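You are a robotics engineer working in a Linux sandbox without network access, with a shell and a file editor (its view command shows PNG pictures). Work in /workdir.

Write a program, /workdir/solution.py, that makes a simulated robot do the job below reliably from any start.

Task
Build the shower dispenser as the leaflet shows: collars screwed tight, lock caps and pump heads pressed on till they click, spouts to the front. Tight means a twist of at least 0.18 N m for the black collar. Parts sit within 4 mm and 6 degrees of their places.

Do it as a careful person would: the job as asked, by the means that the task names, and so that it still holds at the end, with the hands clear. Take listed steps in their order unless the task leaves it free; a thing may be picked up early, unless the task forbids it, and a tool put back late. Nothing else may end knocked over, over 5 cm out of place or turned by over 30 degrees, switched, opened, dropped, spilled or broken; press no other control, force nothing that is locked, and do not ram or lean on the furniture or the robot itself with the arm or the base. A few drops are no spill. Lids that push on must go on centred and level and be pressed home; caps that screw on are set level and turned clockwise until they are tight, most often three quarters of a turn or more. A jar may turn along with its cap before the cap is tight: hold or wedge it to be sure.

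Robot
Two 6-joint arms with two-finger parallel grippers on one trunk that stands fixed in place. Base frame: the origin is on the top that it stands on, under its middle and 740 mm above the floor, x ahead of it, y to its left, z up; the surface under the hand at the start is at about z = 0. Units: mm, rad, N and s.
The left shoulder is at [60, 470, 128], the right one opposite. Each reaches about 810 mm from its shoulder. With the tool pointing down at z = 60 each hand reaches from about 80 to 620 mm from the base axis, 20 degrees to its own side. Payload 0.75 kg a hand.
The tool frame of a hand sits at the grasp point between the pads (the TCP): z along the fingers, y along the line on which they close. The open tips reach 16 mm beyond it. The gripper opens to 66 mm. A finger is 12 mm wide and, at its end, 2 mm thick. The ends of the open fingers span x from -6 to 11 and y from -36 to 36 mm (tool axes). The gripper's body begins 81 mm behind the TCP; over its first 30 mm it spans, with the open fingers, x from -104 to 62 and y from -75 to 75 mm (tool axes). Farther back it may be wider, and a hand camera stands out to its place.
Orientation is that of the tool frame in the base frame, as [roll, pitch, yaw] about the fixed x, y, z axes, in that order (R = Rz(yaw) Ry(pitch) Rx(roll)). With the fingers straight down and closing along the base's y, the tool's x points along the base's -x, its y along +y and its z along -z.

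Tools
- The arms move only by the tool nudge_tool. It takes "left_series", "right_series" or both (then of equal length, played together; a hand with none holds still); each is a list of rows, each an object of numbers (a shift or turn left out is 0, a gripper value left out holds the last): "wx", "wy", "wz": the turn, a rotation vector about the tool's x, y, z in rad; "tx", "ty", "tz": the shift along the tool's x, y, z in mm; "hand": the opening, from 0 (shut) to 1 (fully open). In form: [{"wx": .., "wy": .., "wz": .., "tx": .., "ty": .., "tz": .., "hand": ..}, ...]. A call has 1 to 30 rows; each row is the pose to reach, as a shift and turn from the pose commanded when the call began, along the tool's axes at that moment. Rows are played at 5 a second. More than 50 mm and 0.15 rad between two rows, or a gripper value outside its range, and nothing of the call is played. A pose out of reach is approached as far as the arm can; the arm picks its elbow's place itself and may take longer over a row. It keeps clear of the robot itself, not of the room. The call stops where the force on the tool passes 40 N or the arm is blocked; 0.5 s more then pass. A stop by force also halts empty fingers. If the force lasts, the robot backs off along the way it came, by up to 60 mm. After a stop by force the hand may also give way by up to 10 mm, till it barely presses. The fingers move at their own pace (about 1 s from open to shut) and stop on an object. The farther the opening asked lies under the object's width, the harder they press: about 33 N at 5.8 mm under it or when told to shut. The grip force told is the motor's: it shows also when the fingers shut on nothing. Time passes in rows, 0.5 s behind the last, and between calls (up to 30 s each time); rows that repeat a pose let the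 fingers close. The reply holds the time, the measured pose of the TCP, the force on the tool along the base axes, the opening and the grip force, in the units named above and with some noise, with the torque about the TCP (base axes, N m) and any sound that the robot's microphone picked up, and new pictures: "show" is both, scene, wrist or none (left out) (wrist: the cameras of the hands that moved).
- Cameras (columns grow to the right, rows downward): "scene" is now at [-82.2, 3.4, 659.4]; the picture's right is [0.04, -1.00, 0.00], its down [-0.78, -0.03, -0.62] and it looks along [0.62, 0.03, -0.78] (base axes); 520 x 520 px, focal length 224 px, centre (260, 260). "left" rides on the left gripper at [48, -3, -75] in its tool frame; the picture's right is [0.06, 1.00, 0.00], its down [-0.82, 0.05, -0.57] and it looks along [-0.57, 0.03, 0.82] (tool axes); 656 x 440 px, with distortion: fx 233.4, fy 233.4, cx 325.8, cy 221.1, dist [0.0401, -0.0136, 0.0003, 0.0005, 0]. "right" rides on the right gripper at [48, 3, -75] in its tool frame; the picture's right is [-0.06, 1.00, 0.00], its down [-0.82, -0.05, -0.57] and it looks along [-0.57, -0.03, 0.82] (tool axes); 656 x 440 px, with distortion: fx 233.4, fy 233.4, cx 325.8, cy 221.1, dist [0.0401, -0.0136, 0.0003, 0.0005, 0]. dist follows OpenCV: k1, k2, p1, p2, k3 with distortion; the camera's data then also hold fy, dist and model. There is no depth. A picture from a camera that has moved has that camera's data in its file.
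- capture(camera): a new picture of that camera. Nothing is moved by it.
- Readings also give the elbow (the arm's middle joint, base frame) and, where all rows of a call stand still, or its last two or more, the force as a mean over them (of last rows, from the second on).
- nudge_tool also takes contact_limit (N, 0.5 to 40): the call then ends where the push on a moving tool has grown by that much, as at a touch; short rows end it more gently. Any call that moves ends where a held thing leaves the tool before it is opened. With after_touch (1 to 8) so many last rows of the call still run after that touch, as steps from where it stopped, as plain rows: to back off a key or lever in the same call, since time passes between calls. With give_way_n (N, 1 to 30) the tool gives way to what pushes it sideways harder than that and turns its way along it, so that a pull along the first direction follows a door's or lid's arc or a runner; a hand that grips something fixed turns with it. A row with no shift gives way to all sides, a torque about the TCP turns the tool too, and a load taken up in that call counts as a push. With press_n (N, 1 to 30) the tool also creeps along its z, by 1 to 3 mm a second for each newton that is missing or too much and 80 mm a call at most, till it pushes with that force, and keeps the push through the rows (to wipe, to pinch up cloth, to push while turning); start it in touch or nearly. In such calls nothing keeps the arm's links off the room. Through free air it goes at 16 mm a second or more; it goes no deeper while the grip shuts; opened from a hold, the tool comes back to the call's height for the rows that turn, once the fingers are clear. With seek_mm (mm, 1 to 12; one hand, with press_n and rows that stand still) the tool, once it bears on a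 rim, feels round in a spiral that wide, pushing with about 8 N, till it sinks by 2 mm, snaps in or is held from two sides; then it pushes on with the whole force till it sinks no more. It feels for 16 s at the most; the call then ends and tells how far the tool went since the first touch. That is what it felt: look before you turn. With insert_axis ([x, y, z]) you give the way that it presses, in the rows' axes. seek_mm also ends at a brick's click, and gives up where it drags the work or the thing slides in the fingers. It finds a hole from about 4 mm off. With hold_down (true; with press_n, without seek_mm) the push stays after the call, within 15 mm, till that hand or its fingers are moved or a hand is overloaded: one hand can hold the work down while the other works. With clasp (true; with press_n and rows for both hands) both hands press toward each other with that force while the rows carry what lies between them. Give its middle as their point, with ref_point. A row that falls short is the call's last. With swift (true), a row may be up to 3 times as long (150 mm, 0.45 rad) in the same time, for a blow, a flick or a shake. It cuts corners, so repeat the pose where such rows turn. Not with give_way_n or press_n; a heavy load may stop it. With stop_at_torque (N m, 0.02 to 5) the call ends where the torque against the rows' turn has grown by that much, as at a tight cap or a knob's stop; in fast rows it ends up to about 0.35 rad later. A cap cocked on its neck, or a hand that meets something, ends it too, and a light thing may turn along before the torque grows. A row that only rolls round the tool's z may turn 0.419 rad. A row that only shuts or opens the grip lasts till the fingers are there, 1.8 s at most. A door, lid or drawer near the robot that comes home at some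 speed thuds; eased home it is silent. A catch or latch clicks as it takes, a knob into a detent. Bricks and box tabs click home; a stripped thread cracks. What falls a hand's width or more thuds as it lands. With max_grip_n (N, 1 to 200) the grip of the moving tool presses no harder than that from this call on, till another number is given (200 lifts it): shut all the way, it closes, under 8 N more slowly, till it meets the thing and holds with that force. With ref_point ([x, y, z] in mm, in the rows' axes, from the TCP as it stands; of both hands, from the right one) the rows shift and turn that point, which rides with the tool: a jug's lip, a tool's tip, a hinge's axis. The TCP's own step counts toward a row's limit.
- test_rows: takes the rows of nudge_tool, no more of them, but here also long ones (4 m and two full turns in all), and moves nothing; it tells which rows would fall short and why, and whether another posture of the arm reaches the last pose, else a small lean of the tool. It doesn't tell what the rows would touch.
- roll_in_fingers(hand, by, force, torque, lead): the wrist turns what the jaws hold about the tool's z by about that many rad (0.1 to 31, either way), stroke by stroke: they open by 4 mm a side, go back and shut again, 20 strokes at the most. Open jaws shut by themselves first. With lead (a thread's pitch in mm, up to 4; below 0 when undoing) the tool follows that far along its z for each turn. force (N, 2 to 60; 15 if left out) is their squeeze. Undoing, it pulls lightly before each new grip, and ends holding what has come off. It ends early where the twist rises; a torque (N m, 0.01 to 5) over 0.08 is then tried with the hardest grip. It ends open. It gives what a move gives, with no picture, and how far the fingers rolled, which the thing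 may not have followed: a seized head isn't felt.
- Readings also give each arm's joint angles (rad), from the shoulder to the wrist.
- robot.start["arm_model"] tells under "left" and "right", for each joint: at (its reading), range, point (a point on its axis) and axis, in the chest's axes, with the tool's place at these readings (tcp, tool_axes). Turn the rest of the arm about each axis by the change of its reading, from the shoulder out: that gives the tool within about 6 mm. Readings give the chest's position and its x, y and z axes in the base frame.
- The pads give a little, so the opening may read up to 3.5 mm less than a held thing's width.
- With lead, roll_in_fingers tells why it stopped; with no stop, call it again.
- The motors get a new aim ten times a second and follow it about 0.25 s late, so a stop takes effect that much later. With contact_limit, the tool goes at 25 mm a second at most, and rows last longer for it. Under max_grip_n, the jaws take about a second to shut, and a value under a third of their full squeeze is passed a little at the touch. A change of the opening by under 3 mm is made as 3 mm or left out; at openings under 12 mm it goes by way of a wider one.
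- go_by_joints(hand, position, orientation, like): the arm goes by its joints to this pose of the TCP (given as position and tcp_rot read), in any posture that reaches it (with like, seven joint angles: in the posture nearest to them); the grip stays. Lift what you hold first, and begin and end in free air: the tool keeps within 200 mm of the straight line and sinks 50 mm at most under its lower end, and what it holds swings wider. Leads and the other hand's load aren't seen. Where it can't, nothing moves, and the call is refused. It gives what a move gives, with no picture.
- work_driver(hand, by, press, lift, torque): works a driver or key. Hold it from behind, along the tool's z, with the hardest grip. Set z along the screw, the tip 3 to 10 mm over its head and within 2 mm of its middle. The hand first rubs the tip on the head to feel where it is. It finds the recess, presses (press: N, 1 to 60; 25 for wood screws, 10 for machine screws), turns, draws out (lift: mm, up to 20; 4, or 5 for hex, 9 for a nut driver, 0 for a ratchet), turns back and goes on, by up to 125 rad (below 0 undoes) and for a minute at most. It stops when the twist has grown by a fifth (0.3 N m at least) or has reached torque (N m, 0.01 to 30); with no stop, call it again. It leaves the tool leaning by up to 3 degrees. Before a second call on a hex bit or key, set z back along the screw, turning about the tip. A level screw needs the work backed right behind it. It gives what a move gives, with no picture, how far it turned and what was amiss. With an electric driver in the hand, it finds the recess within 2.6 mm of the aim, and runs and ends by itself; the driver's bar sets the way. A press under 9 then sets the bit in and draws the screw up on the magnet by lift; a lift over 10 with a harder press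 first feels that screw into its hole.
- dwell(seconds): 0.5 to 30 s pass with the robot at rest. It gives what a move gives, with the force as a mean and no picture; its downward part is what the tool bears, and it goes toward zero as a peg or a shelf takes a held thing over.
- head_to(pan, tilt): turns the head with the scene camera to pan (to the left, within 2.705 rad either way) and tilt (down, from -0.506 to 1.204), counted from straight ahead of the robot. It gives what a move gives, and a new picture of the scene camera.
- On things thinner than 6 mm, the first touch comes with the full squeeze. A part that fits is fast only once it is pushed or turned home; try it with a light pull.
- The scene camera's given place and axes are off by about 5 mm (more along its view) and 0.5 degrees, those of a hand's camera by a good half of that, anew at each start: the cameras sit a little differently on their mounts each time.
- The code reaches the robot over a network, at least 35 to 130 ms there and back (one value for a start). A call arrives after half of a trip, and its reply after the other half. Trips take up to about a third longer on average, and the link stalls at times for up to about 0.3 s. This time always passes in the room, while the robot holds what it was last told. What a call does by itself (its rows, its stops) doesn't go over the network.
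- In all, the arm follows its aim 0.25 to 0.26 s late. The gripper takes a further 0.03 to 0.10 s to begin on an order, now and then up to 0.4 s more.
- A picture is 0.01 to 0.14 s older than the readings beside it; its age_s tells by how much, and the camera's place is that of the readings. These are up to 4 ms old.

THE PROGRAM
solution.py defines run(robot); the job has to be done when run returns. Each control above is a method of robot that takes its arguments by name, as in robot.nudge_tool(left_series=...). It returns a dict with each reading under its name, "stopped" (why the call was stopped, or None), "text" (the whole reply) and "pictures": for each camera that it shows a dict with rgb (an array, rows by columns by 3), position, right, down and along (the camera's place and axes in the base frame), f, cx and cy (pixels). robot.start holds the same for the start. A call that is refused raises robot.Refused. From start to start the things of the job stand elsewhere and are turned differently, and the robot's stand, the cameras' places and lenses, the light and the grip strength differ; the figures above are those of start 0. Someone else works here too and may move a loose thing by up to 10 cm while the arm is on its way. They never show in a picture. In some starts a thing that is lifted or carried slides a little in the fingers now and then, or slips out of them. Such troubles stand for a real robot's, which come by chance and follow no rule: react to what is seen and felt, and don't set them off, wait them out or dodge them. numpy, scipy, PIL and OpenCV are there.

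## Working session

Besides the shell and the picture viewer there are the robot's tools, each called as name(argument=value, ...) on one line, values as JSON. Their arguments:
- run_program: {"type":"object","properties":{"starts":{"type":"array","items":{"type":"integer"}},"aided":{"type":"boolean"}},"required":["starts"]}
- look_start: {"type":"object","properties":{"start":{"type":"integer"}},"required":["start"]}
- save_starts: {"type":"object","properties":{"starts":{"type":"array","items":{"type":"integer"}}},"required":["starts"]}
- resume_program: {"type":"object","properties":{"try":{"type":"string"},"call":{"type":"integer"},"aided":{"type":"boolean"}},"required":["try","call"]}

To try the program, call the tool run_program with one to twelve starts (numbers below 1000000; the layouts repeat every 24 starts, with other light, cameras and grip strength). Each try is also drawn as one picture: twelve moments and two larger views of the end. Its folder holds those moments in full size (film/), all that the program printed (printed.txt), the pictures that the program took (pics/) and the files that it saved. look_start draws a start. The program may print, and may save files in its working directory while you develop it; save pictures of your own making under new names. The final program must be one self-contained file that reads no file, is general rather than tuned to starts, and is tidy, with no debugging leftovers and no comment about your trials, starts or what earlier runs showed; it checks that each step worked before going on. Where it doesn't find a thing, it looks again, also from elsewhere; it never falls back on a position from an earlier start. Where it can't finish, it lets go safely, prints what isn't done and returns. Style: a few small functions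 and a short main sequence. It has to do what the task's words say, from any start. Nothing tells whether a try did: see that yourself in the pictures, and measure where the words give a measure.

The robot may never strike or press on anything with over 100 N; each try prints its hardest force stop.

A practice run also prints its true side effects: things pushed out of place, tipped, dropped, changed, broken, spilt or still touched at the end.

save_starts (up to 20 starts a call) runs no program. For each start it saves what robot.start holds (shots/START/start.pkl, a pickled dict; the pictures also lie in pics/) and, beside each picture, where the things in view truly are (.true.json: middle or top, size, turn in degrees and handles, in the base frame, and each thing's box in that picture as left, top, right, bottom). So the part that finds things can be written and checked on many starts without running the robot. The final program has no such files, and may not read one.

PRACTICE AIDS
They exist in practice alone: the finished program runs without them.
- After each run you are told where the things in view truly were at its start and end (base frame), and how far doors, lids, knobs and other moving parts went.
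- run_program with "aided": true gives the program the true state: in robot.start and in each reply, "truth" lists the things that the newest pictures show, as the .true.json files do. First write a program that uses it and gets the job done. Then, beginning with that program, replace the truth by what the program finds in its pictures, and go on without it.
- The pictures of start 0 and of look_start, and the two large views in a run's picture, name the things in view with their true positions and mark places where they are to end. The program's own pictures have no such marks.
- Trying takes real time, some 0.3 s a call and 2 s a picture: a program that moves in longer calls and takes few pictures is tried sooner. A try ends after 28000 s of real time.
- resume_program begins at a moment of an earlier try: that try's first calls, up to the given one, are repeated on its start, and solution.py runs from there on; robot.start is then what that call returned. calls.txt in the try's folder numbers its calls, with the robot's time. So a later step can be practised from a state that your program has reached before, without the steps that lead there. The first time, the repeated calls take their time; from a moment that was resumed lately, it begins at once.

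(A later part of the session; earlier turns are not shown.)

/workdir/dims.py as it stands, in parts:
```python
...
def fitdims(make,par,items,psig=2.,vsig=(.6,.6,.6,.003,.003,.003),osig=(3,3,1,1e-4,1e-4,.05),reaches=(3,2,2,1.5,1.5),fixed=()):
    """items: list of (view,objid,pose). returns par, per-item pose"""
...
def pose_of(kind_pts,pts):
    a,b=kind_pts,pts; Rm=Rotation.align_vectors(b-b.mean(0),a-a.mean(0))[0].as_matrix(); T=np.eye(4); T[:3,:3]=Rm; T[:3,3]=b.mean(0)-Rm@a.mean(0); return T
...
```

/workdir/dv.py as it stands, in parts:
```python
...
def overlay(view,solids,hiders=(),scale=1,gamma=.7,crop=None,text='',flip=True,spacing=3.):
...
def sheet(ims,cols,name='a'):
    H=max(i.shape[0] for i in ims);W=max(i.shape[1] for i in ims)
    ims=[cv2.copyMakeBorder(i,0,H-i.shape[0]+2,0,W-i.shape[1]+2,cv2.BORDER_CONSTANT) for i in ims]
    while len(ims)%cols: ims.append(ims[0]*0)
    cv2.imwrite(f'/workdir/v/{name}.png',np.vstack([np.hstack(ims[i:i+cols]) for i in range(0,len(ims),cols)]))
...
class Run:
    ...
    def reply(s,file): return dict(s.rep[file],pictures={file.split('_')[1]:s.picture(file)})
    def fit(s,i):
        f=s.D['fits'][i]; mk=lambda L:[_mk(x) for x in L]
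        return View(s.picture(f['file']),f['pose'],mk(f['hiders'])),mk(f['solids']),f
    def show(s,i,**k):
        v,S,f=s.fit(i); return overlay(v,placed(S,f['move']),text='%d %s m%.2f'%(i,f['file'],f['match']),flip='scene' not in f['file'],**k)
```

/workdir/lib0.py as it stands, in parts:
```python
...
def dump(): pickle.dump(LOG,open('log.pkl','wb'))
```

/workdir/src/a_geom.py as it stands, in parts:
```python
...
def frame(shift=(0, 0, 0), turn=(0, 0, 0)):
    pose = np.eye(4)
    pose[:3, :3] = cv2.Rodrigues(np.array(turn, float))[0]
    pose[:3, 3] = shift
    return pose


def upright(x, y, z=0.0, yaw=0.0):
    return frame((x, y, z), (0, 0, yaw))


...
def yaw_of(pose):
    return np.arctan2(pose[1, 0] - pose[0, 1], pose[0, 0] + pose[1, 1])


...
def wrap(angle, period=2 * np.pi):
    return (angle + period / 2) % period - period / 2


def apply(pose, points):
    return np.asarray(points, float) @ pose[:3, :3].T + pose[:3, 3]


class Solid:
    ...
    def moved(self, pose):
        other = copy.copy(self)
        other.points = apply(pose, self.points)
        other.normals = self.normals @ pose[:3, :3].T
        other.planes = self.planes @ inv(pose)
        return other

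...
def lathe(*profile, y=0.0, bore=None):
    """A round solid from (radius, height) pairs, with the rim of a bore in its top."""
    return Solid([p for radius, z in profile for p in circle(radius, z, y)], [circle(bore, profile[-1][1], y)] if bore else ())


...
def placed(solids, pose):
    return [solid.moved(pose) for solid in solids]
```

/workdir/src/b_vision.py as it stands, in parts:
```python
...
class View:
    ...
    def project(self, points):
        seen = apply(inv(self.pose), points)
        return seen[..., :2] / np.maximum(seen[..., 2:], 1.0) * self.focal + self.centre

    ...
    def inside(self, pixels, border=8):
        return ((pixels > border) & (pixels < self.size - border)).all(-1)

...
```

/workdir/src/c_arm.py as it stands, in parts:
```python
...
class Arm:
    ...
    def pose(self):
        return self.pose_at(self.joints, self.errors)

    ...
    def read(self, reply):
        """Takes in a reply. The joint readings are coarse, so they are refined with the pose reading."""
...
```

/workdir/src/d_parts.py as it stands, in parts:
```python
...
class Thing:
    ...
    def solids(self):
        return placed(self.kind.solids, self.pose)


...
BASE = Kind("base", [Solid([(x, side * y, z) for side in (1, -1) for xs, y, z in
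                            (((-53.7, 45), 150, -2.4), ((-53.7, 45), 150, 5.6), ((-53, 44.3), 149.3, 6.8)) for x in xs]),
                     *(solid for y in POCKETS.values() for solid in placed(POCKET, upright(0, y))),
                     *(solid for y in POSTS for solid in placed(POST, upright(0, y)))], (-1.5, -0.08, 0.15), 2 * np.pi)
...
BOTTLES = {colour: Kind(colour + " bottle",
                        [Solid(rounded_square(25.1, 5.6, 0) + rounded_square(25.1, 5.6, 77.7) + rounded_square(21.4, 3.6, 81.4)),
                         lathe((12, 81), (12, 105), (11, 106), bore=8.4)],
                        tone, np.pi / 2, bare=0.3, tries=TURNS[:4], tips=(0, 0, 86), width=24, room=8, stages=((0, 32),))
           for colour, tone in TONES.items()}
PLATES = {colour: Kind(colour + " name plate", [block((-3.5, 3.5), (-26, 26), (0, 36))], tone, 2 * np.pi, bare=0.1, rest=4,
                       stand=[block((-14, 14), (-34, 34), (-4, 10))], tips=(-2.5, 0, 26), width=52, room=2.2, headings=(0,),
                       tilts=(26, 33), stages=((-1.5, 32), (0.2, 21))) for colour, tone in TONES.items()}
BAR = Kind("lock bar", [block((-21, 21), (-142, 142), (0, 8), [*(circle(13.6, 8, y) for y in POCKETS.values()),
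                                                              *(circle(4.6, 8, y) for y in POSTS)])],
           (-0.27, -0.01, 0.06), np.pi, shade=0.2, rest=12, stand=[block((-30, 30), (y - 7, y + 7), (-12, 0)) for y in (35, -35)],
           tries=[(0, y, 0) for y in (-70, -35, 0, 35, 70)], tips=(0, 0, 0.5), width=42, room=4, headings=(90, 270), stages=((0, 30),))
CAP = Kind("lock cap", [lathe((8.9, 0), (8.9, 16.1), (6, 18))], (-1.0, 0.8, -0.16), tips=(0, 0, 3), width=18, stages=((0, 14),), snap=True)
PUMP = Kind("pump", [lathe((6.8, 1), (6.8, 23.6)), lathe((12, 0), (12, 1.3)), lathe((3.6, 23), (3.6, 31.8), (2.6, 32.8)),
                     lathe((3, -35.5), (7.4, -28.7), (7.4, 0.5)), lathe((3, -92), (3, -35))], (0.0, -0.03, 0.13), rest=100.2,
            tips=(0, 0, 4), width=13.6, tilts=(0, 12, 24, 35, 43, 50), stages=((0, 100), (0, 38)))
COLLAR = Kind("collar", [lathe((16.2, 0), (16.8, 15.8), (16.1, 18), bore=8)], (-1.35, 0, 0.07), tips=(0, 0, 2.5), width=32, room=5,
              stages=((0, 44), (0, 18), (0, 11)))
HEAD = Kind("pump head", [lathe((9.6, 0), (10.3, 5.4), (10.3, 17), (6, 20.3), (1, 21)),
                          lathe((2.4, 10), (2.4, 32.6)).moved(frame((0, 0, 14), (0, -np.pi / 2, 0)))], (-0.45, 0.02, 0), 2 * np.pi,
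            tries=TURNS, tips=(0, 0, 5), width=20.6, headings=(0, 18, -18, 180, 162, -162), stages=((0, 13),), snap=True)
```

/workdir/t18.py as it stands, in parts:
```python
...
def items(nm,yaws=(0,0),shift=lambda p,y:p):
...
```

```bash
cd /workdir; cat > lg <<'EOF'
#!/bin/bash
# lg RUN PATTERN [from] [to] [maxlines] [width]
grep -v -E "KEY|TEXT \['stops" runs/$1/dev.txt | grep -E "$2" | sed -e 's/np.float64//g' -e "s/, 'stops so far.*//" | awk -v a=${3:-0} -v b=${4:-99999} '{n=substr($1,2)+0; if(n>=a&&n<=b)print}' | cut -c1-${6:-170} | head -${5:-40}
EOF
chmod +x lg
for s in 1 3 5 8 11 14; do echo == $s; grep -h "KEY heard" runs/014_start$s/dev.txt | tr '\n' ' '; echo; ./lg 014_start$s "TROUBLE|GIVEUP|TURN_DOWN" 0 9999 12 120; done
```

```text
== 1
[430 768] KEY heard snap [465 832] KEY heard snap [1056 1739] KEY heard snap [1088 1802] KEY heard snap 
[197 384] MOVE_PART TROUBLE the green name plate does not go into its place
[296 542] TAKE TROUBLE the orange name plate does not keep still
[296 542] MOVE_PART TROUBLE the orange name plate does not keep still
[759 1279] TURN_DOWN 12.82 w 30.7 [13, 16, 11, 14, 12, 16, 15, 15, 31]
[887 1478] TURN_DOWN 13.05 w 30.6 [9, 18, 15, 16, 12, 16, 20, 25, 35]
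[1024 1677] TURN_DOWN 13.14 w 30.7 [10, 10, 9, 14, 14, 17, 23, 29, 34]
== 3
[288 583] KEY heard snap [321 647] KEY heard snap 
[613 1122] TURN_DOWN 13.07 w 30.5 [8, 12, 6, 11, 14, 13, 23, 12, 34]
[618 1129] MOVE_PART TROUBLE no hand can get at the collar
[618 1129] MOVE_PART TROUBLE no hand can get at the collar
[618 1129] MOVE_PART TROUBLE no hand can get at the collar
[618 1129] GIVEUP no hand can get at the collar
== 5
[413 783] KEY heard snap [417 788] KEY heard pop [445 837] KEY heard snap 
[268 534] MOVE_PART TROUBLE the left arm was stopped: None
[298 584] MOVE_PART TROUBLE the left arm was stopped: None
[329 635] MOVE_PART TROUBLE the left arm was stopped: None
[358 676] GIVEUP the left arm was stopped: None
[703 1256] TURN_DOWN 12.83 w 30.3 [8, 11, 10, 11, 8, 9, 22, 27, 37]
[870 1504] TURN_DOWN 12.81 w 30.3 [4, 1, 3, 4, 5, 9, 6, 20, 30]
[948 1621] MOVE_PART TROUBLE the collar does not go into its place
[1031 1745] MOVE_PART TROUBLE the collar does not go into its place
[1121 1878] MOVE_PART TROUBLE the collar does not go into its place
[1132 1899] GIVEUP the collar does not go into its place
== 8
[364 684] KEY heard snap [398 745] KEY heard snap [405 754] KEY heard pop 
[291 562] LINE_UP TROUBLE the dispenser is not seen where it should be
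[291 562] MOVE_PART TROUBLE the dispenser is not seen where it should be
[505 925] TAKE TROUBLE the fingers did not close on the pump
[505 925] MOVE_PART TROUBLE the fingers did not close on the pump
[521 950] TAKE TROUBLE the fingers did not close on the pump
[521 950] MOVE_PART TROUBLE the fingers did not close on the pump
[533 970] TAKE TROUBLE the fingers did not close on the pump
[533 970] MOVE_PART TROUBLE the fingers did not close on the pump
[537 976] GIVEUP the fingers did not close on the pump
== 11
[388 688] KEY heard snap [419 745] KEY heard snap [427 755] KEY heard pop [428 756] KEY heard snap [1171 1899] KEY heard pop [1172 1900] KEY heard snap [1240 2025] KEY heard thud [1342 2229] KEY heard snap 
[627 1076] MOVE_PART TROUBLE the collar does not go into its place
[710 1200] MOVE_PART TROUBLE the collar does not go into its place
[910 1489] TURN_DOWN 12.81 w 31.7 [16, 12, 11, 10, 14, 15, 22, 23, 31]
[1051 1712] TURN_DOWN 13.00 w 30.4 [10, 11, 14, 10, 10, 9, 16, 27, 40]
[1181 1909] TURN_DOWN 12.86 w 31.7 [11, 6, 10, 10, 5, 6, 12, 22, 35]
== 14
```

```bash
cd /workdir; for s in 3 5 8 11; do echo == $s; ./lg 014_start$s "PRESS" 0 9999 12 220 | sed 's/off ([^)]*)//' ; done; echo; for s in 3 5 8 11; do echo == $s;  ./lg 014_start$s "LOWER" 0 9999 200 | awk '{printf "%s%s/%s ", substr($1,2)":", $4,$6}'; echo; done
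```

```text
== 3
[294 590] PRESS -0.8  [(6, (2.2), 5.6), (12, (1.8), 16.7), (18, (1.2), 18.7), (24, (-0.8), 23.3), (30, (-0.8), 2.8)]
[328 655] PRESS -1.4  [(6, (-0.1), 11.9), (12, (-0.1), 18.2), (18, (-0.8), 23.8), (24, (-1.1), 27.6), (30, (-1.1), 34.3), (35, (-1.4), 1.5)]
== 5
[416 787] PRESS -1.3  [(6, (1.9), 5.5), (12, (0.7), 12.2), (18, (0.3), 19.2), (24, (-1.4), 24.1), (30, (-1.3), -1.5)]
[451 845] PRESS -1.8  [(6, (0.1), 17.2), (12, (-0.0), 19.0), (18, (-0.2), 17.8), (24, (-0.3), 21.5), (30, (-1.8), 5.6)]
== 8
[371 693] PRESS -1.2  [(6, (0.9), 8.0), (12, (0.8), 14.1), (18, (0.5), 22.2), (24, (-0.7), 25.7), (30, (-1.5), 36.3), (35, (-1.2), 5.7)]
[404 753] PRESS -0.5  [(6, (0.5), 4.5), (12, (0.1), 11.1), (18, (-0.1), 17.9), (24, (-0.6), 29.2), (30, (-0.5), 2.5)]
== 11
[395 696] PRESS -1.7  [(6, (0.2), 13.5), (12, (-0.2), 16.4), (18, (-0.4), 18.0), (24, (-0.7), 25.5), (30, (-2.0), 35.0), (35, (-1.7), 6.9)]
[426 754] PRESS -0.3  [(6, (1.5), 5.7), (12, (1.4), 17.8), (18, (1.3), 18.5), (24, (-0.6), 29.7), (30, (-0.7), 32.5), (35, (-0.3), 1.8)]
[1238 2023] PRESS -22.2  [(6, (11.0), 5.7), (12, (11.2), 19.6), (18, (10.6), 23.3), (24, (7.9), 23.1), (30, (5.4), 33.7), (35, (-22.2), 20.3)]
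[1311 2166] PRESS -13.9  [(6, (14.4), 5.4), (12, (13.5), 14.3), (18, (5.5), 19.0), (24, (5.9), 23.6), (30, (1.7), 24.6), (35, (-13.9), 27.6)]
[1342 2229] PRESS -11.2  [(6, (11.7), 3.7), (12, (11.1), 11.4), (18, (6.3), 15.9), (24, (6.6), 18.2), (30, (2.4), 24.1), (35, (-11.2), 28.6)]

== 3
59:0.5/-2 89:0.1/-2 115:0.9/-2 137:21.2/21 150:0.3/-2 175:20.1/21 180:16.4/-2 192:0.3/-2 215:17.6/21 227:-0.0/-2 248:25.7/-2 253:25.6/-2 263:-0.3/-2 289:2.2/-2 322:-0.1/-2 361:35.8/38 372:1.4/-2 403:35.5/38 411:0.6/-2 443:36.9/38 455:-0.6/-2 482:17.7/18 489:15.3/11 497:14.5/11 504:12.0/11 512:5.4/-2 520:5.1/-2 528:-1.0/-2 
== 5
61:0.6/-2 97:0.0/-2 131:-0.0/-2 157:20.8/21 169:16.1/-2 179:16.5/-2 193:1.0/-2 217:22.2/21 229:16.9/-2 242:16.7/-2 253:0.9/-2 283:1.7/-2 312:0.9/-2 353:1.1/-2 384:0.6/-2 411:2.2/-2 446:0.2/-2 484:35.8/38 492:-0.8/-2 523:38.0/38 531:-1.6/-2 562:37.3/38 570:-1.8/-2 596:17.6/18 601:15.2/11 608:7.5/11 616:-0.7/-2 735:18.2/18 742:16.4/11 749:12.0/11 752:6.1/-2 758:4.6/-2 770:6.1/-2 783:0.3/-2 901:18.2/18 904:15.0/11 914:15.1/11 922:15.6/11 930:15.9/11 938:15.8/11 946:15.8/11 955:-1.2/-2 978:17.7/18 983:15.6/11 993:15.8/11 1003:15.5/11 1013:15.5/11 1020:15.9/11 1029:15.9/11 1040:-1.6/-2 1066:18.8/18 1071:15.8/11 1079:15.6/11 1091:16.3/11 1099:16.4/11 1107:16.2/11 1119:15.7/11 1128:-1.6/-2 
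== 8
54:0.1/-2 79:0.3/-2 117:0.8/-2 139:19.9/21 148:0.5/-2 167:19.1/21 178:0.1/-2 201:19.9/21 213:15.5/-2 221:15.6/-2 232:-0.2/-2 255:23.6/-2 263:23.3/-2 271:23.1/-2 279:23.5/-2 284:23.3/-2 303:-1.8/-2 325:23.8/-2 333:23.6/-2 342:-1.8/-2 365:0.8/-2 399:0.6/-2 432:86.6/38 448:37.4/38 456:1.0/-2 486:35.4/38 494:0.7/-2 
== 11
57:-1.0/-2 92:-0.0/-2 120:0.4/-2 144:20.0/21 151:15.4/-2 163:16.2/-2 175:-0.7/-2 198:18.6/21 205:16.3/-2 213:16.4/-2 226:15.8/-2 234:16.7/-2 247:16.0/-2 260:-0.1/-2 288:18.7/21 295:15.8/-2 309:15.6/-2 320:-0.2/-2 347:23.6/-2 352:23.7/-2 366:-1.9/-2 389:0.2/-2 420:1.5/-2 454:37.7/38 466:1.0/-2 502:35.6/38 512:-0.6/-2 543:36.2/38 554:-0.5/-2 579:17.8/18 583:16.1/11 596:16.2/11 604:15.8/11 612:16.2/11 617:16.3/11 625:15.8/11 633:-0.6/-2 656:16.0/18 663:16.2/11 671:16.2/11 679:15.9/11 687:16.4/11 695:15.7/11 708:16.2/11 715:-0.5/-2 744:19.8/18 751:16.7/11 759:15.7/11 767:15.8/11 780:16.2/11 788:11.4/11 795:5.8/-2 804:5.9/-2 817:0.2/-2 940:16.7/18 947:16.7/11 956:8.3/11 962:-0.0/-2 1081:16.2/18 1087:9.7/11 1095:0.1/-2 1206:0.8/-2 1232:11.5/-2 1267:-2.4/-2 1305:14.1/-2 1336:12.0/-2 
```

```bash
cd /workdir; cat > t36.py <<'EOF'
from dv import *
R=Run('014_start11')
C=R.D['calls']
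n=[i for i,c in enumerate(C) if c[2]['pictures'] and i>1225][0]
print(n+1,C[n][2]['truth'].keys() if isinstance(C[n][2]['truth'],dict) else type(C[n][2]['truth']))
t=C[n][2]['truth']
t=t['things'] if isinstance(t,dict) and 'things' in t else t
print(str(t)[:900])
EOF
python3 t36.py; ./lg 014_start11 "." 1183 1245 40 150
```

```text
1228 <class 'list'>
[{'name': 'green dispenser bottle', 'centre': [334.0, 130.0, 59.0], 'size': [50.0, 50.0, 106.0], 'yaw': 89.0, 'tilt': 0, 'foot_top_z': [6.0, 112.0]}, {'name': 'green name plate', 'centre': [300.0, 131.0, 24.0], 'size': [52.0, 7.0, 36.0], 'yaw': -90.0, 'tilt': 0, 'foot_top_z': [6.0, 42.0]}, {'name': 'dip tube pump', 'centre': [335.0, 130.0, 82.0], 'size': [24.0, 24.0, 125.0], 'yaw': -46.0, 'tilt': 0, 'foot_top_z': [20.0, 145.0]}, {'name': 'orange dispenser bottle', 'centre': [334.0, 50.0, 59.0], 'size': [50.0, 50.0, 106.0], 'yaw': 88.0, 'tilt': 0, 'foot_top_z': [6.0, 112.0]}, {'name': 'orange name plate', 'centre': [300.0, 50.0, 24.0], 'size': [52.0, 7.0, 36.0], 'yaw': -89.0, 'tilt': 0, 'foot_top_z': [6.0, 42.0]}, {'name': 'dip tube pump', 'centre': [335.0, 50.0, 82.0], 'size': [24.0, 24.0, 125.0], 'yaw': -63.0, 'tilt': 0, 'foot_top_z': [20.0, 145.0]}, {'name': 'purple dispenser bottle', 
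[1186 1916]    fit 387 register<inspect 1186_right [ 0.06  3.11  2.35  1.4  -0.21 -0.09] m 0.66 n 1258
[1186 1916]    fit 388 inspect<g 1186_right [-0.86  1.27  0.73 -0.26 -0.12 -0.  ] m 0.71 n 125
[1186 1916] INSPECT collar (-1.3 -79.7 101.4 | -0.7 0.0 45.9)
[1186 1916] TAKE pump head None
[1189 1925] LOCATE pump head (236.9 -186.2 0.3 | -0.0 -0.0 53.5) [(389, 0.64), (390, 0.71), (391, 0.45), (392, 0.74)]
[1191 1932] LOCATE pump head (237.3 -186.0 1.1 | -0.0 0.0 56.0) [(393, 0.67), (394, 0.4), (395, 0.68), (396, 0.73)]
[1198 1943] TAKE pump head right tilt 12 cost 1.2 w 19.4
[1200 1950]    fit 397 in_hand<line_up 1200_right [-0.94 -0.02  1.92 -0.   -0.72 -1.69] m 0.49 n 112
[1200 1950]    fit 398 in_hand<line_up 1200_right [ 1.29  0.03 -0.11 -0.   -0.7  -1.27] m 0.54 n 99
[1203 1954] LINE_UP miss (-0.2 0.1 0.2 | -0.0 0.1 -0.1)
[1206 1959] LOWER 0.8 floor -2 off (-0.0 1.7 0.8 | 0.4 0.0 -0.3) F [0.1, 2.9, 12.6]
[1210 1965] MOVE_PART False
[1215 1986] LOCATE pump head (207.7 -2.0 -0.3 | -0.0 -0.0 -2.6) [(399, 0.55), (400, 0.57), (401, 0.42), (402, 0.52)]
[1221 1997] TAKE pump head left tilt 12 cost 1.6 w 19.4
[1223 2004]    fit 403 in_hand<line_up 1223_left [-1.17  0.02  2.22  0.01 -1.49 -0.47] m 0.62 n 103
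[1223 2004]    fit 404 register<line_up 1223_left [-0.9   2.41  1.66  1.16  0.16  0.14] m 0.61 n 1349
[1228 2010]    fit 405 in_hand<line_up 1228_left [-0.25  0.05  0.09  0.   -0.02  0.11] m 0.66 n 105
[1228 2010]    fit 406 register<line_up 1228_left [-0.03  2.12  1.42  1.04  0.06  0.1 ] m 0.60 n 1397
[1230 2012] LINE_UP miss (-0.1 0.1 0.5 | 0.2 -0.3 -0.1)
[1232 2016] LOWER 11.5 floor -2 off (0.9 -0.8 11.5 | -0.7 -0.8 -0.1) F [2.2, -2.9, 15.6]
[1238 2023] PRESS -22.2 off (-15.8 6.1 -22.2 | 2.9 5.4 0.8) [(6, (11.0), 5.7), (12, (11.2), 19.6), (18, (10.6), 23.3), (24, (7.9), 23.1), (30, (5.4), 
[1240 2025] TEXT ['heard: thud'
[1243 2030]    fit 407 register<inspect 1243_left [ 0.89  0.06  0.78  0.53 -0.05  0.06] m 0.68 n 1002
[1243 2030]    fit 408 inspect<g 1243_left [-0.44  0.36 -0.45 -0.03 -0.05 -1.12] m 0.10 n 81
[1243 2030] INSPECT pump head (-0.9 78.9 136.1 | -0.3 -0.5 -1.1)
[1243 2030] MOVE_PART True
[1243 2030] TAKE pump head None
```

```bash
cd /workdir; cat > t36.py <<'EOF'
from dv import *
R=Run('014_start11')
ims=[]
for i in (401,405,406):
    ims.append(R.show(i,scale=2,crop=(220,200)))
v,S,f=R.fit(405); ims.append(overlay(v,[],scale=2,crop=None)[200:600,400:840])
R1=Run('014_start1')
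ids=[i for i,f in enumerate(R1.D['fits']) if f['who'].startswith('in_hand') and int(f['file'].split('_')[0])>1044]
print(ids,[R1.D['fits'][i]['file'] for i in ids])
ims.append(R1.show(ids[1],scale=2,crop=(220,200)))
ims.append(R1.show(ids[-1],scale=2,crop=(220,200)))
sheet(ims,3)
for n in (1215,1223,1228,1243):
    print(n,[(t['name'],t['centre'],t['size'],t['yaw'],t['tilt']) for t in R.D['calls'][n-1][2]['truth'] if 'head' in t['name']])
EOF
python3 t36.py
```

```text
[382, 394, 395, 397, 405] ['1045_left', '1078_right', '1078_right', '1081_right', '1109_right']
1215 [('pump head', [198.0, -2.0, 11.0], [21.0, 43.0, 21.0], -90.0, 0), ('pump head', [331.0, -284.0, 11.0], [21.0, 43.0, 21.0], 165.0, 0), ('pump head', [149.0, -301.0, 11.0], [21.0, 43.0, 21.0], -58.0, 0)]
1223 [('pump head', [322.0, 128.0, 160.0], [21.0, 43.0, 21.0], -87.0, 1), ('pump head', [331.0, -284.0, 11.0], [21.0, 43.0, 21.0], 165.0, 0), ('pump head', [149.0, -301.0, 11.0], [21.0, 43.0, 21.0], -58.0, 0)]
1228 [('pump head', [323.0, 125.0, 158.0], [21.0, 43.0, 21.0], -87.0, 2), ('pump head', [331.0, -284.0, 11.0], [21.0, 43.0, 21.0], 165.0, 0), ('pump head', [149.0, -301.0, 11.0], [21.0, 43.0, 21.0], -58.0, 0)]
1243 [('pump head', [56.0, 263.0, 8.0], [21.0, 43.0, 21.0], -39.0, 90), ('pump head', [331.0, -284.0, 11.0], [21.0, 43.0, 21.0], 165.0, 0), ('pump head', [149.0, -301.0, 11.0], [21.0, 43.0, 21.0], -58.0, 0)]
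```

View /workdir/v/a.png

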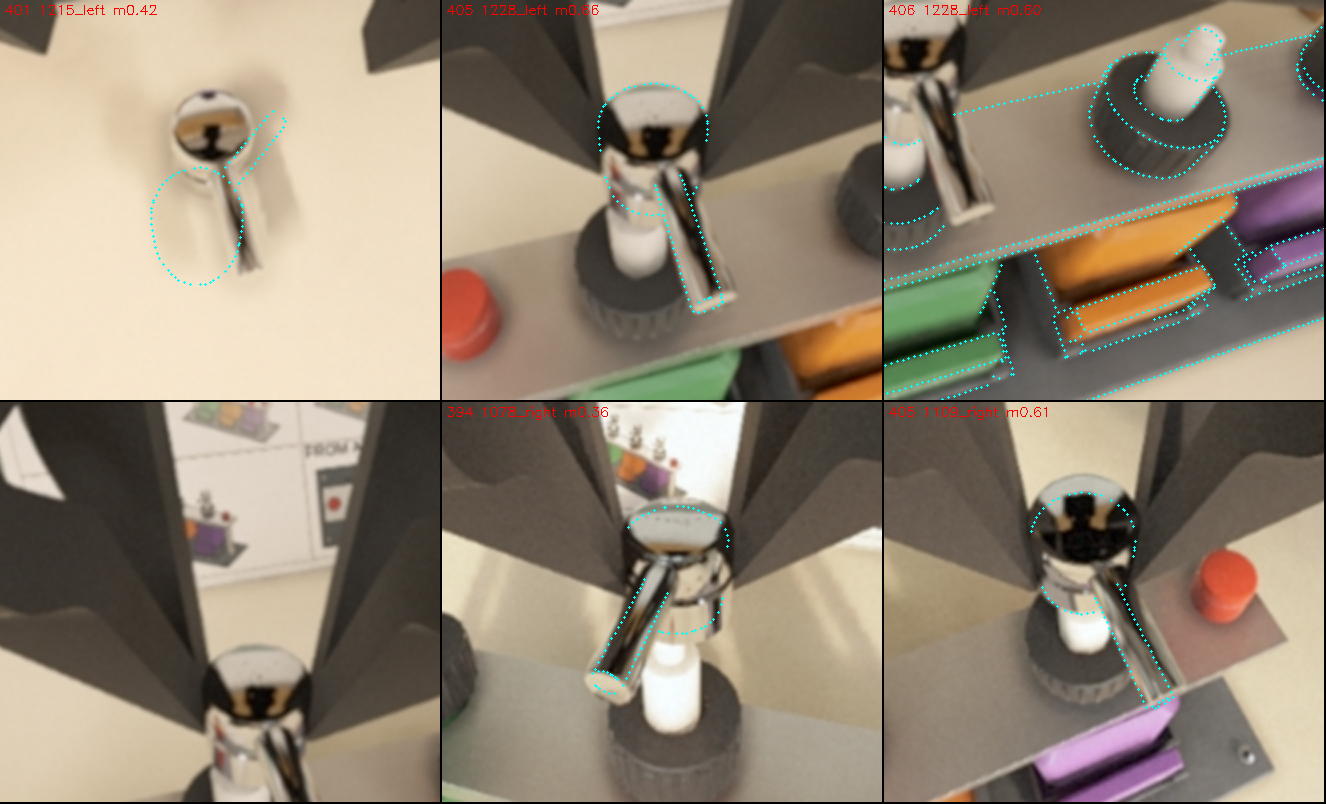

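```bash
cd /workdir; cat dims.py | head -40; cat > t36.py <<'EOF'
from dv import *
for run,lo in (('014_start11',1190),('014_start1',1040)):
    R=Run(run); C=R.D['calls']
    for n,c in enumerate(C,1):
        if n>lo and c[2]['pictures']:
            T=c[2]['truth']; h=[t for t in T if 'head' in t['name'] and t['centre'][2]>100]
            p=[t['centre'][:2] for t in T if 'tube' in t['name']]
            if h: print(n,[(t['centre'],t['yaw'],t['tilt']) for t in h],p)
EOF
python3 t36.py | sed 's/\.0//g' | cut -c1-190
```

```text
from dv import *
def sample(view,solids,hiders):
    """outline points as (solid, a, b, t)"""
    X,Dr=outline(view,solids,hiders,2.0); A=np.vstack([s.points[s.edges[:,0]] for s in solids]);Bp=np.vstack([s.points[s.edges[:,1]] for s in solids])
    off=np.cumsum([0]+[len(s.points) for s in solids]);E=np.vstack([s.edges+o for s,o in zip(solids,off)])
    d=Bp-A;t=(((X[:,None]-A)*d).sum(2)/(d*d).sum(1)).clip(0,1);e=norm(A+t[...,None]*d-X[:,None],axis=2).argmin(1)
    return X,Dr,E[e],t[np.arange(len(X)),e]
def fitdims(make,par,items,psig=2.,vsig=(.6,.6,.6,.003,.003,.003),osig=(3,3,1,1e-4,1e-4,.05),reaches=(3,2,2,1.5,1.5),fixed=()):
    """items: list of (view,objid,pose). returns par, per-item pose"""
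    names=list(par);x0=np.array([par[k] for k in names],float);n=len(x0);ids=sorted({i for _,i,_ in items})
    sig=np.r_[[1e-4 if k in fixed else psig for k in names],np.tile(osig,len(ids)),np.tile(vsig,len(items))];x=np.zeros(len(sig))
    pts=lambda p:np.vstack([s.points for s in make(type('o',(),dict(zip(names,p))))])
    def poses(x):
        out=[]
        for k,(v,i,T) in enumerate(items):
            d=x[n+6*ids.index(i):][:6]+x[n+6*len(ids)+6*k:][:6];out.append(T@frame(d[:3],d[3:]))
        return out
    for reach in reaches:
        p=x0+x[:n];S=make(type('o',(),dict(zip(names,p))));P0=pts(p);dP=[(pts(p+.01*e)-P0)*100 for e in np.eye(n)];Js=[];O=[];C=[]
        for k,((v,i,_),T) in enumerate(zip(items,poses(x))):
            X,Dr,E,t=sample(v,placed(S,T),[])
            if len(X)<5: continue
            px,nr,rt=linearise(v,X,Dr,T);o,c=nearest_edges(v,px,nr,reach);r6=(nr[...,None]*rt).sum(1)
            Jm=np.zeros((len(X),len(x)));Jm[:,n+6*ids.index(i):][:,:6]=r6;Jm[:,n+6*len(ids)+6*k:][:,:6]=r6
            for j in range(n): Jm[:,j]=((dP[j][E[:,0]]*(1-t[:,None])+dP[j][E[:,1]]*t[:,None])*r6[:,:3]).sum(1)
            Js.append(Jm);O.append(o);C.append(c)
        Jm=np.vstack(Js);o=np.concatenate(O);c=np.concatenate(C);d=np.zeros(len(x));sc=reach/3
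        for _ in range(6):
            r=o-Jm@d;W=Jm.T*c/(1+(r/sc)**2)/(2*sc)**2;cov=inv(W@Jm+np.diag(sig**-2.));d=cov@(W@o-x/sig**2)
        x=x+d
    print(' '.join('%s=%.2f(%.2f)'%(k,a,b) for k,a,b in zip(names,x0+x[:n],np.sqrt(np.diag(cov)))),'match %.2f'%np.mean((abs(r)<.8)&(c>.25)))
    return make(type('o',(),dict(zip(names,x0+x[:n])))),poses(x),x[n:n+6*len(ids)].reshape(-1,6),x[n+6*len(ids):].reshape(-1,6)
def pose_of(kind_pts,pts):
    a,b=kind_pts,pts; Rm=Rotation.align_vectors(b-b.mean(0),a-a.mean(0))[0].as_matrix(); T=np.eye(4); T[:3,:3]=Rm; T[:3,3]=b.mean(0)-Rm@a.mean(0); return T
def gather(R,kind,who,minm=.55,pts=None):
    out=[];seen=set(); a=kind.solids[0].points if pts is None else pts
    for i,f in enumerate(R.D['fits']):
        b=f['solids'][0][0]
        if f['who'].startswith(who) and f['match']>minm and a.shape==b.shape and abs(norm(a-a.mean(0))-norm(b-b.mean(0)))<.05:
            v,S,f=R.fit(i); T=pose_of(a,apply(f['move'],S[0].points)); key=(f['file'],*(T[:2,3]/20).round())
1223 [([322, 128, 160], -87, 1)] [[335, 130], [335, 50], [334, -30]]
1228 [([323, 125, 158], -87, 2)] [[335, 130], [335, 50], [334, -30]]
1289 [([320, 50, 157], -89, 1)] [[335, 131], [335, 50], [334, -30]]
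1294 [([321, 51, 158], -88, 1)] [[335, 131], [335, 50], [334, -30]]
1299 [([322, 52, 156], -90, 1)] [[335, 131], [335, 50], [334, -30]]
1330 [([321, -31, 162], -91, 1)] [[335, 131], [334, 50], [334, -30]]
1347 [([323, -30, 146], -94, 1)] [[335, 131], [334, 50], [334, -31]]
1045 [([322, 131, 160], -89, 0)] [[333, 131], [334, 51], [334, -30]]
1064 [([322, 130, 146], -85, 0)] [[333, 131], [334, 51], [334, -30]]
1068 [([322, 130, 146], -85, 0)] [[333, 131], [334, 51], [334, -30]]
1078 [([322, 130, 146], -85, 0), ([321, 48, 163], -93, 0)] [[333, 131], [334, 51], [334, -30]]
1081 [([322, 130, 146], -85, 0), ([324, 50, 157], -90, 3)] [[333, 131], [334, 51], [334, -30]]
1097 [([322, 130, 146], -85, 0), ([322, 49, 147], -86, 4)] [[333, 131], [333, 50], [334, -30]]
1100 [([322, 130, 146], -85, 0), ([322, 49, 147], -86, 4)] [[333, 131], [333, 50], [334, -30]]
1109 [([322, 130, 146], -85, 0), ([322, 49, 147], -86, 4), ([324, -30, 162], -88, 1)] [[333, 131], [333, 50], [334, -30]]
1127 [([322, 130, 146], -85, 0), ([322, 49, 147], -86, 4)] [[333, 131], [333, 50], [334, -30]]
```

```bash
cd /workdir; cat > t36.py <<'EOF'
from dv import *
ims=[]
for run,files in (('014_start11',['1223_left','1228_left','1347_right']),('014_start1',['1064_left','1068_right','1097_right'])):
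    R=Run(run)
    for fl in files:
        if fl not in R.P: fl=fl.replace('right','left') if 'right' in fl else fl.replace('left','right')
        ids=[i for i,f in enumerate(R.D['fits']) if f['file']==fl and f['who'].startswith('register')]
        if not ids: print(fl,'none'); continue
        v,S,f=R.fit(ids[-1]); Tb=None
        from dims import pose_of
        Tb=pose_of(BASE.solids[0].points,apply(f['move'],S[0].points))
        T=R.rep[fl]['truth']; out=[]
        for t in T:
            if 'head' in t['name'] and t['centre'][2]>100:
                out+=placed(HEAD.solids,Tb@upright(t['centre'][0]-334,t['centre'][1]-50,t['centre'][2]-10.5,np.radians(t['yaw']+90))@frame((11.3,0,0)))
        v.hiders=[]
        ims.append(overlay(v,out[-2:],scale=3,crop=(140,140),text=fl,spacing=4))
sheet(ims,3)
EOF
python3 t36.py
```

```text
1068_right none
```

View /workdir/v/a.png

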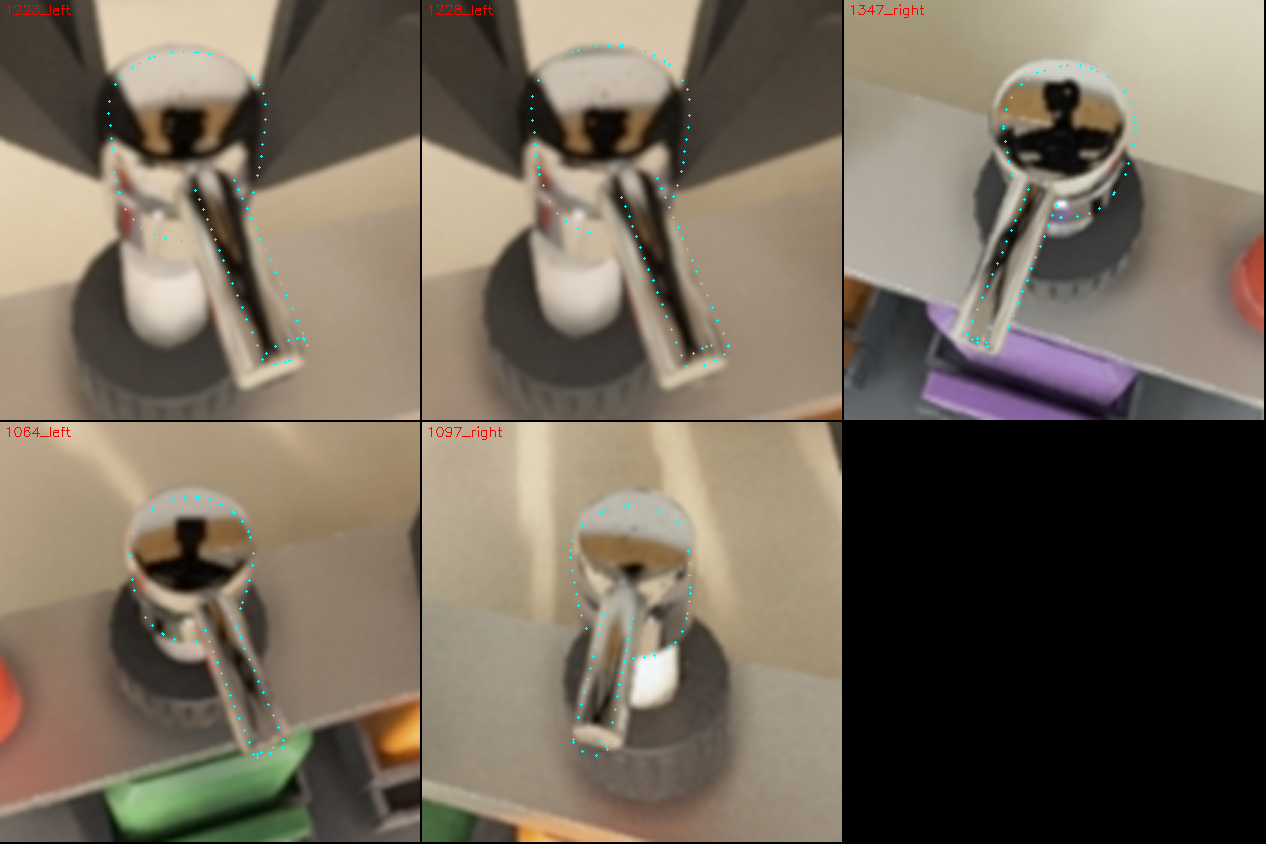

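```bash
cd /workdir; cat > t37.py <<'EOF'
from dv import *
from dims import pose_of
import collections
KINDS={'bottle':(BOTTLES['green'],(0,0,53)),'plate':(PLATES['green'],(0,0,18)),'bar':(BAR,(0,0,4)),'cap':(CAP,(0,0,9)),'tube':(PUMP,(0,0,-29.6)),'collar':(COLLAR,(0,0,9)),'head':(HEAD,(-11.3,0,10.5))}
def kind_of(pts):
    for n,(k,c) in KINDS.items():
        a=k.solids[0].points
        if a.shape==pts.shape and abs(norm(a-a.mean(0))-norm(pts-pts.mean(0)))<.05: return n
def views(run):
    R=Run(run); F=R.D['fits']; out=[]
    for i,f in enumerate(F):
        if f['who'].startswith('register<line_up') and f['match']>.5:
            js=[j for j in range(max(0,i-3),i) if F[j]['file']==f['file'] and F[j]['who'].startswith('in_hand')]
            if not js: continue
            g=F[js[-1]]; pts=g['solids'][0][0].astype(float); n=kind_of(pts)
            if not n: continue
            k,c=KINDS[n]; P=pose_of(k.solids[0].points,apply(g['move'] if g['match']>.5 else np.eye(4),pts))
            B=pose_of(BASE.solids[0].points,apply(f['move'],f['solids'][0][0].astype(float)))
            out.append((n,f['file'],i,js[-1],inv(B)@P,B))
    return R,out
YB={1:50,3:-100,5:-50,8:-100,11:50,14:0}
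if __name__=='__main__':
  for s in (1,3,5,8,11):
    R,V=views('014_start%d'%s); E=collections.defaultdict(list)
    T0=R.D['start']['truth']; P=max([t['centre'] for t in T0 if 'tube' in t['name']],key=lambda p:p[1]); xb,yb=round(P[0]-99.5,-1)+4,50*round((P[1]+244)/50)
    for n,fl,i,j,P,B in V:
        c=apply(P,KINDS[n][1])+(xb,yb,0)
        T=[t for t in R.rep[fl]['truth'] if n in t['name'] and norm(np.array(t['centre'])-c)<8]
        if T: E[n,fl.split('_')[1][0]].append(np.r_[c-T[0]['centre'],wrap(57.3*yaw_of(P)-T[0]['yaw'],90)*(n in('plate','bar','head','bottle'))])
    print('start',s,xb,yb)
    for k,e in E.items(): print('  %-7s%s n%3d'%(*k,len(e)),np.round(np.mean(e,0),1),'sd',np.round(np.std(e,0),1))
EOF
python3 t37.py
```

```text
start 1 334.0 50
  bottle l n  4 [-0.1 -0.4  0.7  0.1] sd [0.3 0.4 0.2 0.3]
  plate  l n 19 [ 0.4 -0.3  0.5  1. ] sd [0.5 0.4 0.4 0.9]
  bar    l n  1 [-0.7 -0.   1.2  0.4] sd [0. 0. 0. 0.]
  tube   r n  9 [0.2 0.5 1.3 0. ] sd [0.2 0.4 0.5 0. ]
  collar l n  8 [ 0.8 -0.8 -0.   0. ] sd [0.2 0.2 0.9 0. ]
  collar r n  8 [ 0.5  1.1 -0.2  0. ] sd [0.4 0.4 0.5 0. ]
  head   l n  1 [ 1.1 -0.6  2.2 -1. ] sd [0. 0. 0. 0.]
  head   r n  3 [-0.7 -0.9  0.4 -0.5] sd [0.8 0.3 3.4 0.5]
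start 3 334.0 50
  bottle l n  6 [-0.2 -0.1  0.6  0.2] sd [0.2 0.4 0.5 0.3]
  plate  l n 11 [ 0.6 -0.2  0.3  0.1] sd [0.3 0.4 0.4 0.3]
  bar    l n  3 [-1.5 -0.3  1.3  0. ] sd [0.1 0.2 0.5 0.1]
  tube   r n  7 [-0.4 -0.1  0.8  0. ] sd [0.6 0.9 1.3 0. ]
  collar r n  7 [-0.   1.8  0.5  0. ] sd [0.4 1.1 0.3 0. ]
start 5 234.0 -50
  bottle l n  4 [-0.2 -0.4  0.4  0.7] sd [0.3 0.2 0.4 0.4]
  bottle r n  2 [-0.3 -0.6  0.6  0. ] sd [0.4 0.1 0.  0.3]
  plate  l n 14 [ 0.3 -0.2  0.8  0.1] sd [0.3 0.3 0.3 0.3]
  bar    l n  2 [-0.2  1.   1.5  0.2] sd [0.5 0.1 0.4 0.2]
  tube   r n  9 [-0.5  1.  -1.1  0. ] sd [0.7 0.4 0.6 0. ]
  collar r n 51 [-0.2  0.6  0.6  0. ] sd [0.4 0.5 0.4 0. ]
start 8 334.0 50
  bottle l n  5 [-0.3 -0.3  0.4  0.2] sd [0.4 0.2 0.3 0.2]
  plate  l n 14 [ 0.5 -0.2  0.2 -0.1] sd [0.4 0.3 0.5 0.3]
  bar    l n  9 [-1.1  1.7 -1.   0.1] sd [0.2 0.2 0.3 0.1]
  tube   r n  5 [-0.8  0.8  1.   0. ] sd [0.3 0.6 0.8 0. ]
start 11 334.0 50
  bottle l n  6 [-0.4 -0.1  0.2  0. ] sd [0.4 0.4 0.7 0.3]
  plate  l n 25 [-0.   0.1  0.4 -0.3] sd [0.4 0.3 0.5 0.5]
  bar    l n  5 [-0.9  1.7  0.1 -0. ] sd [0.3 0.9 0.5 0.1]
  tube   r n  8 [-0.8  1.6 -0.3  0. ] sd [0.6 1.  1.1 0. ]
  collar r n 36 [-0.8 -0.1  0.7  0. ] sd [0.4 1.  0.5 0. ]
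  head   l n  5 [-1.1  0.5  3.1 -1.4] sd [0.6 1.5 1.  1.5]
  head   r n  1 [-0.8  1.1  2.7 -0.3] sd [0. 0. 0. 0.]
```

```bash
cd /workdir; cat > t38.py <<'EOF'
from dv import *
from dims import *
def make(p): return [lathe((p.r1,p.z1),(p.r1,p.z2),(p.r3,p.z3),(1,21)),lathe((p.r0,0),(p.r0,p.z1+1)),lathe((p.rs,10),(p.rs,p.L)).moved(frame((0,0,p.zs),(0,-np.pi/2,0)))]
par=dict(r0=8.5,r1=10.4,z1=8,z2=18.5,r3=7.5,z3=20.3,rs=3.3,L=32.5,zs=14)
items=[]
for run in('014_start11','014_start1'):
    R=Run(run); F=R.D['fits']
    for i,f in enumerate(F):
        if f['who'].startswith('register') and f['match']>.5:
            T=[t for t in R.rep[f['file']]['truth'] if 'head' in t['name'] and t['centre'][2]>100 and t['tilt']<5]
            if not T: continue
            v,S,_=R.fit(i); v=R.fit(i)[0]; v.hiders=v.hiders[-4:]; Tb=pose_of(BASE.solids[0].points,apply(f['move'],S[0].points))
            for t in T:
                P=Tb@upright(t['centre'][0]-334,t['centre'][1]-50,t['centre'][2]-10.5,np.radians(t['yaw']+90))@frame((11.1,0,0))
                if v.inside(v.project(P[:3,3]),40) and norm(P[:3,3]-v.pose[:3,3])<170: items.append((v,len(items),P))
print(len(items))
S,P,o,w=fitdims(make,par,items,psig=1.5,osig=(.7,.7,.5,.02,.02,.015),vsig=(.1,.1,.1,.001,.001,.001),reaches=(3,3,2,2,1.5,1.5))
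pickle.dump((items,P),open('/tmp/headitems.pkl','wb'))
sheet([overlay(v,placed(S,T),scale=3,crop=(110,130),spacing=4) for (v,_,_),T in list(zip(items,P))[1::2][:8]],4)
EOF
python3 t38.py
```

```text
17
r0=8.80(0.11) r1=10.22(0.04) z1=9.45(0.19) z2=19.95(0.15) r3=7.50(1.50) z3=20.30(1.50) rs=3.01(0.02) L=32.39(0.10) zs=14.09(0.21) match 0.51
```

View /workdir/v/a.png

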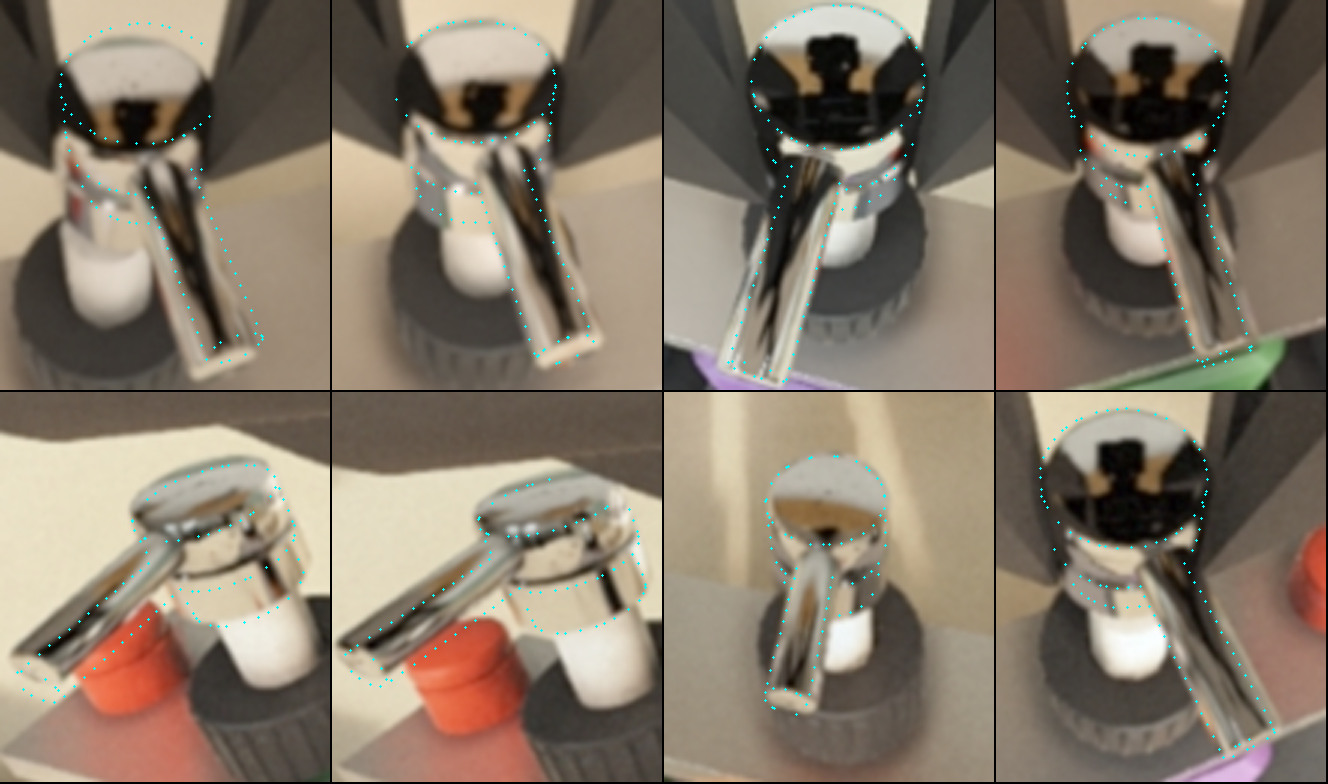

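```bash
cd /workdir; cat > t39.py <<'EOF'
from dv import *
def track(run,name,lo=0,hi=9999,minz=-9):
    R=Run(run); last=None
    for n,c in enumerate(R.D['calls'],1):
        if lo<=n<=hi and c[2]['pictures']:
            h=[(*map(int,t['centre']),int(t['yaw']),t['tilt']) for t in c[2]['truth'] if name in t['name'] and t['centre'][2]>minz]
            if h and h!=last: print(n,*h,end='; '); last=h
    print(); return R
if __name__=='__main__':
    R=track('014_start11','cap',420,470,90); track('014_start11','cap',1080,1250,90)
    for n in range(1168,1176):
        c=R.D['calls'][n-1]; r=c[2]; print(n,r['right_position'],r['right_force'],r['right_width'],r['right_joint angles'][-1],r.get('heard'))
    track('014_start5','cap',405,460,90); track('014_start8','cap',395,460,90)
    print('orange plate'); track('014_start1','orange name',286,420)
    print(open('runs/014_start5/calls.txt').read().splitlines()[415:418])
EOF
python3 t39.py | cut -c1-700
```

```text
1168 [331.2, -27.0, 120.3] [-0.4, 1.8, -5.3] 31.7 -1.445 None
1169 [331.3, -27.0, 120.2] [-3.4, -4.7, -9.5] 31.7 -1.23 None
1170 [331.4, -27.1, 120.2] [-5.0, -7.9, -12.6] 31.7 -1.016 None
1171 [331.6, -27.1, 120.3] [0.8, 1.8, -3.3] 31.7 -0.801 pop
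1172 [331.6, -27.0, 120.2] [5.1, 8.7, -1.5] 31.7 -0.586 snap
1173 [331.6, -27.1, 120.1] [4.0, 8.8, -3.0] 31.7 -0.375 None
1174 [331.9, -27.1, 120.1] [-3.6, -4.1, -9.2] 31.7 -0.159 None
1175 [331.9, -27.2, 120.0] [2.0, 5.4, -3.9] 31.7 0.052 None


orange plate
286 (319, 412, 22, -90, 0); 308 (310, 44, 104, -91, 3); 313 (295, 49, 82, -86, 53); 320 (295, 50, 67, -87, 54); 325 (295, 48, 67, -87, 57); 338 (261, 49, 4, -90, 90); 
['416 786.6 s nudge_tool', '417 787.7 s nudge_tool', '418 788.7 s nudge_tool']
```

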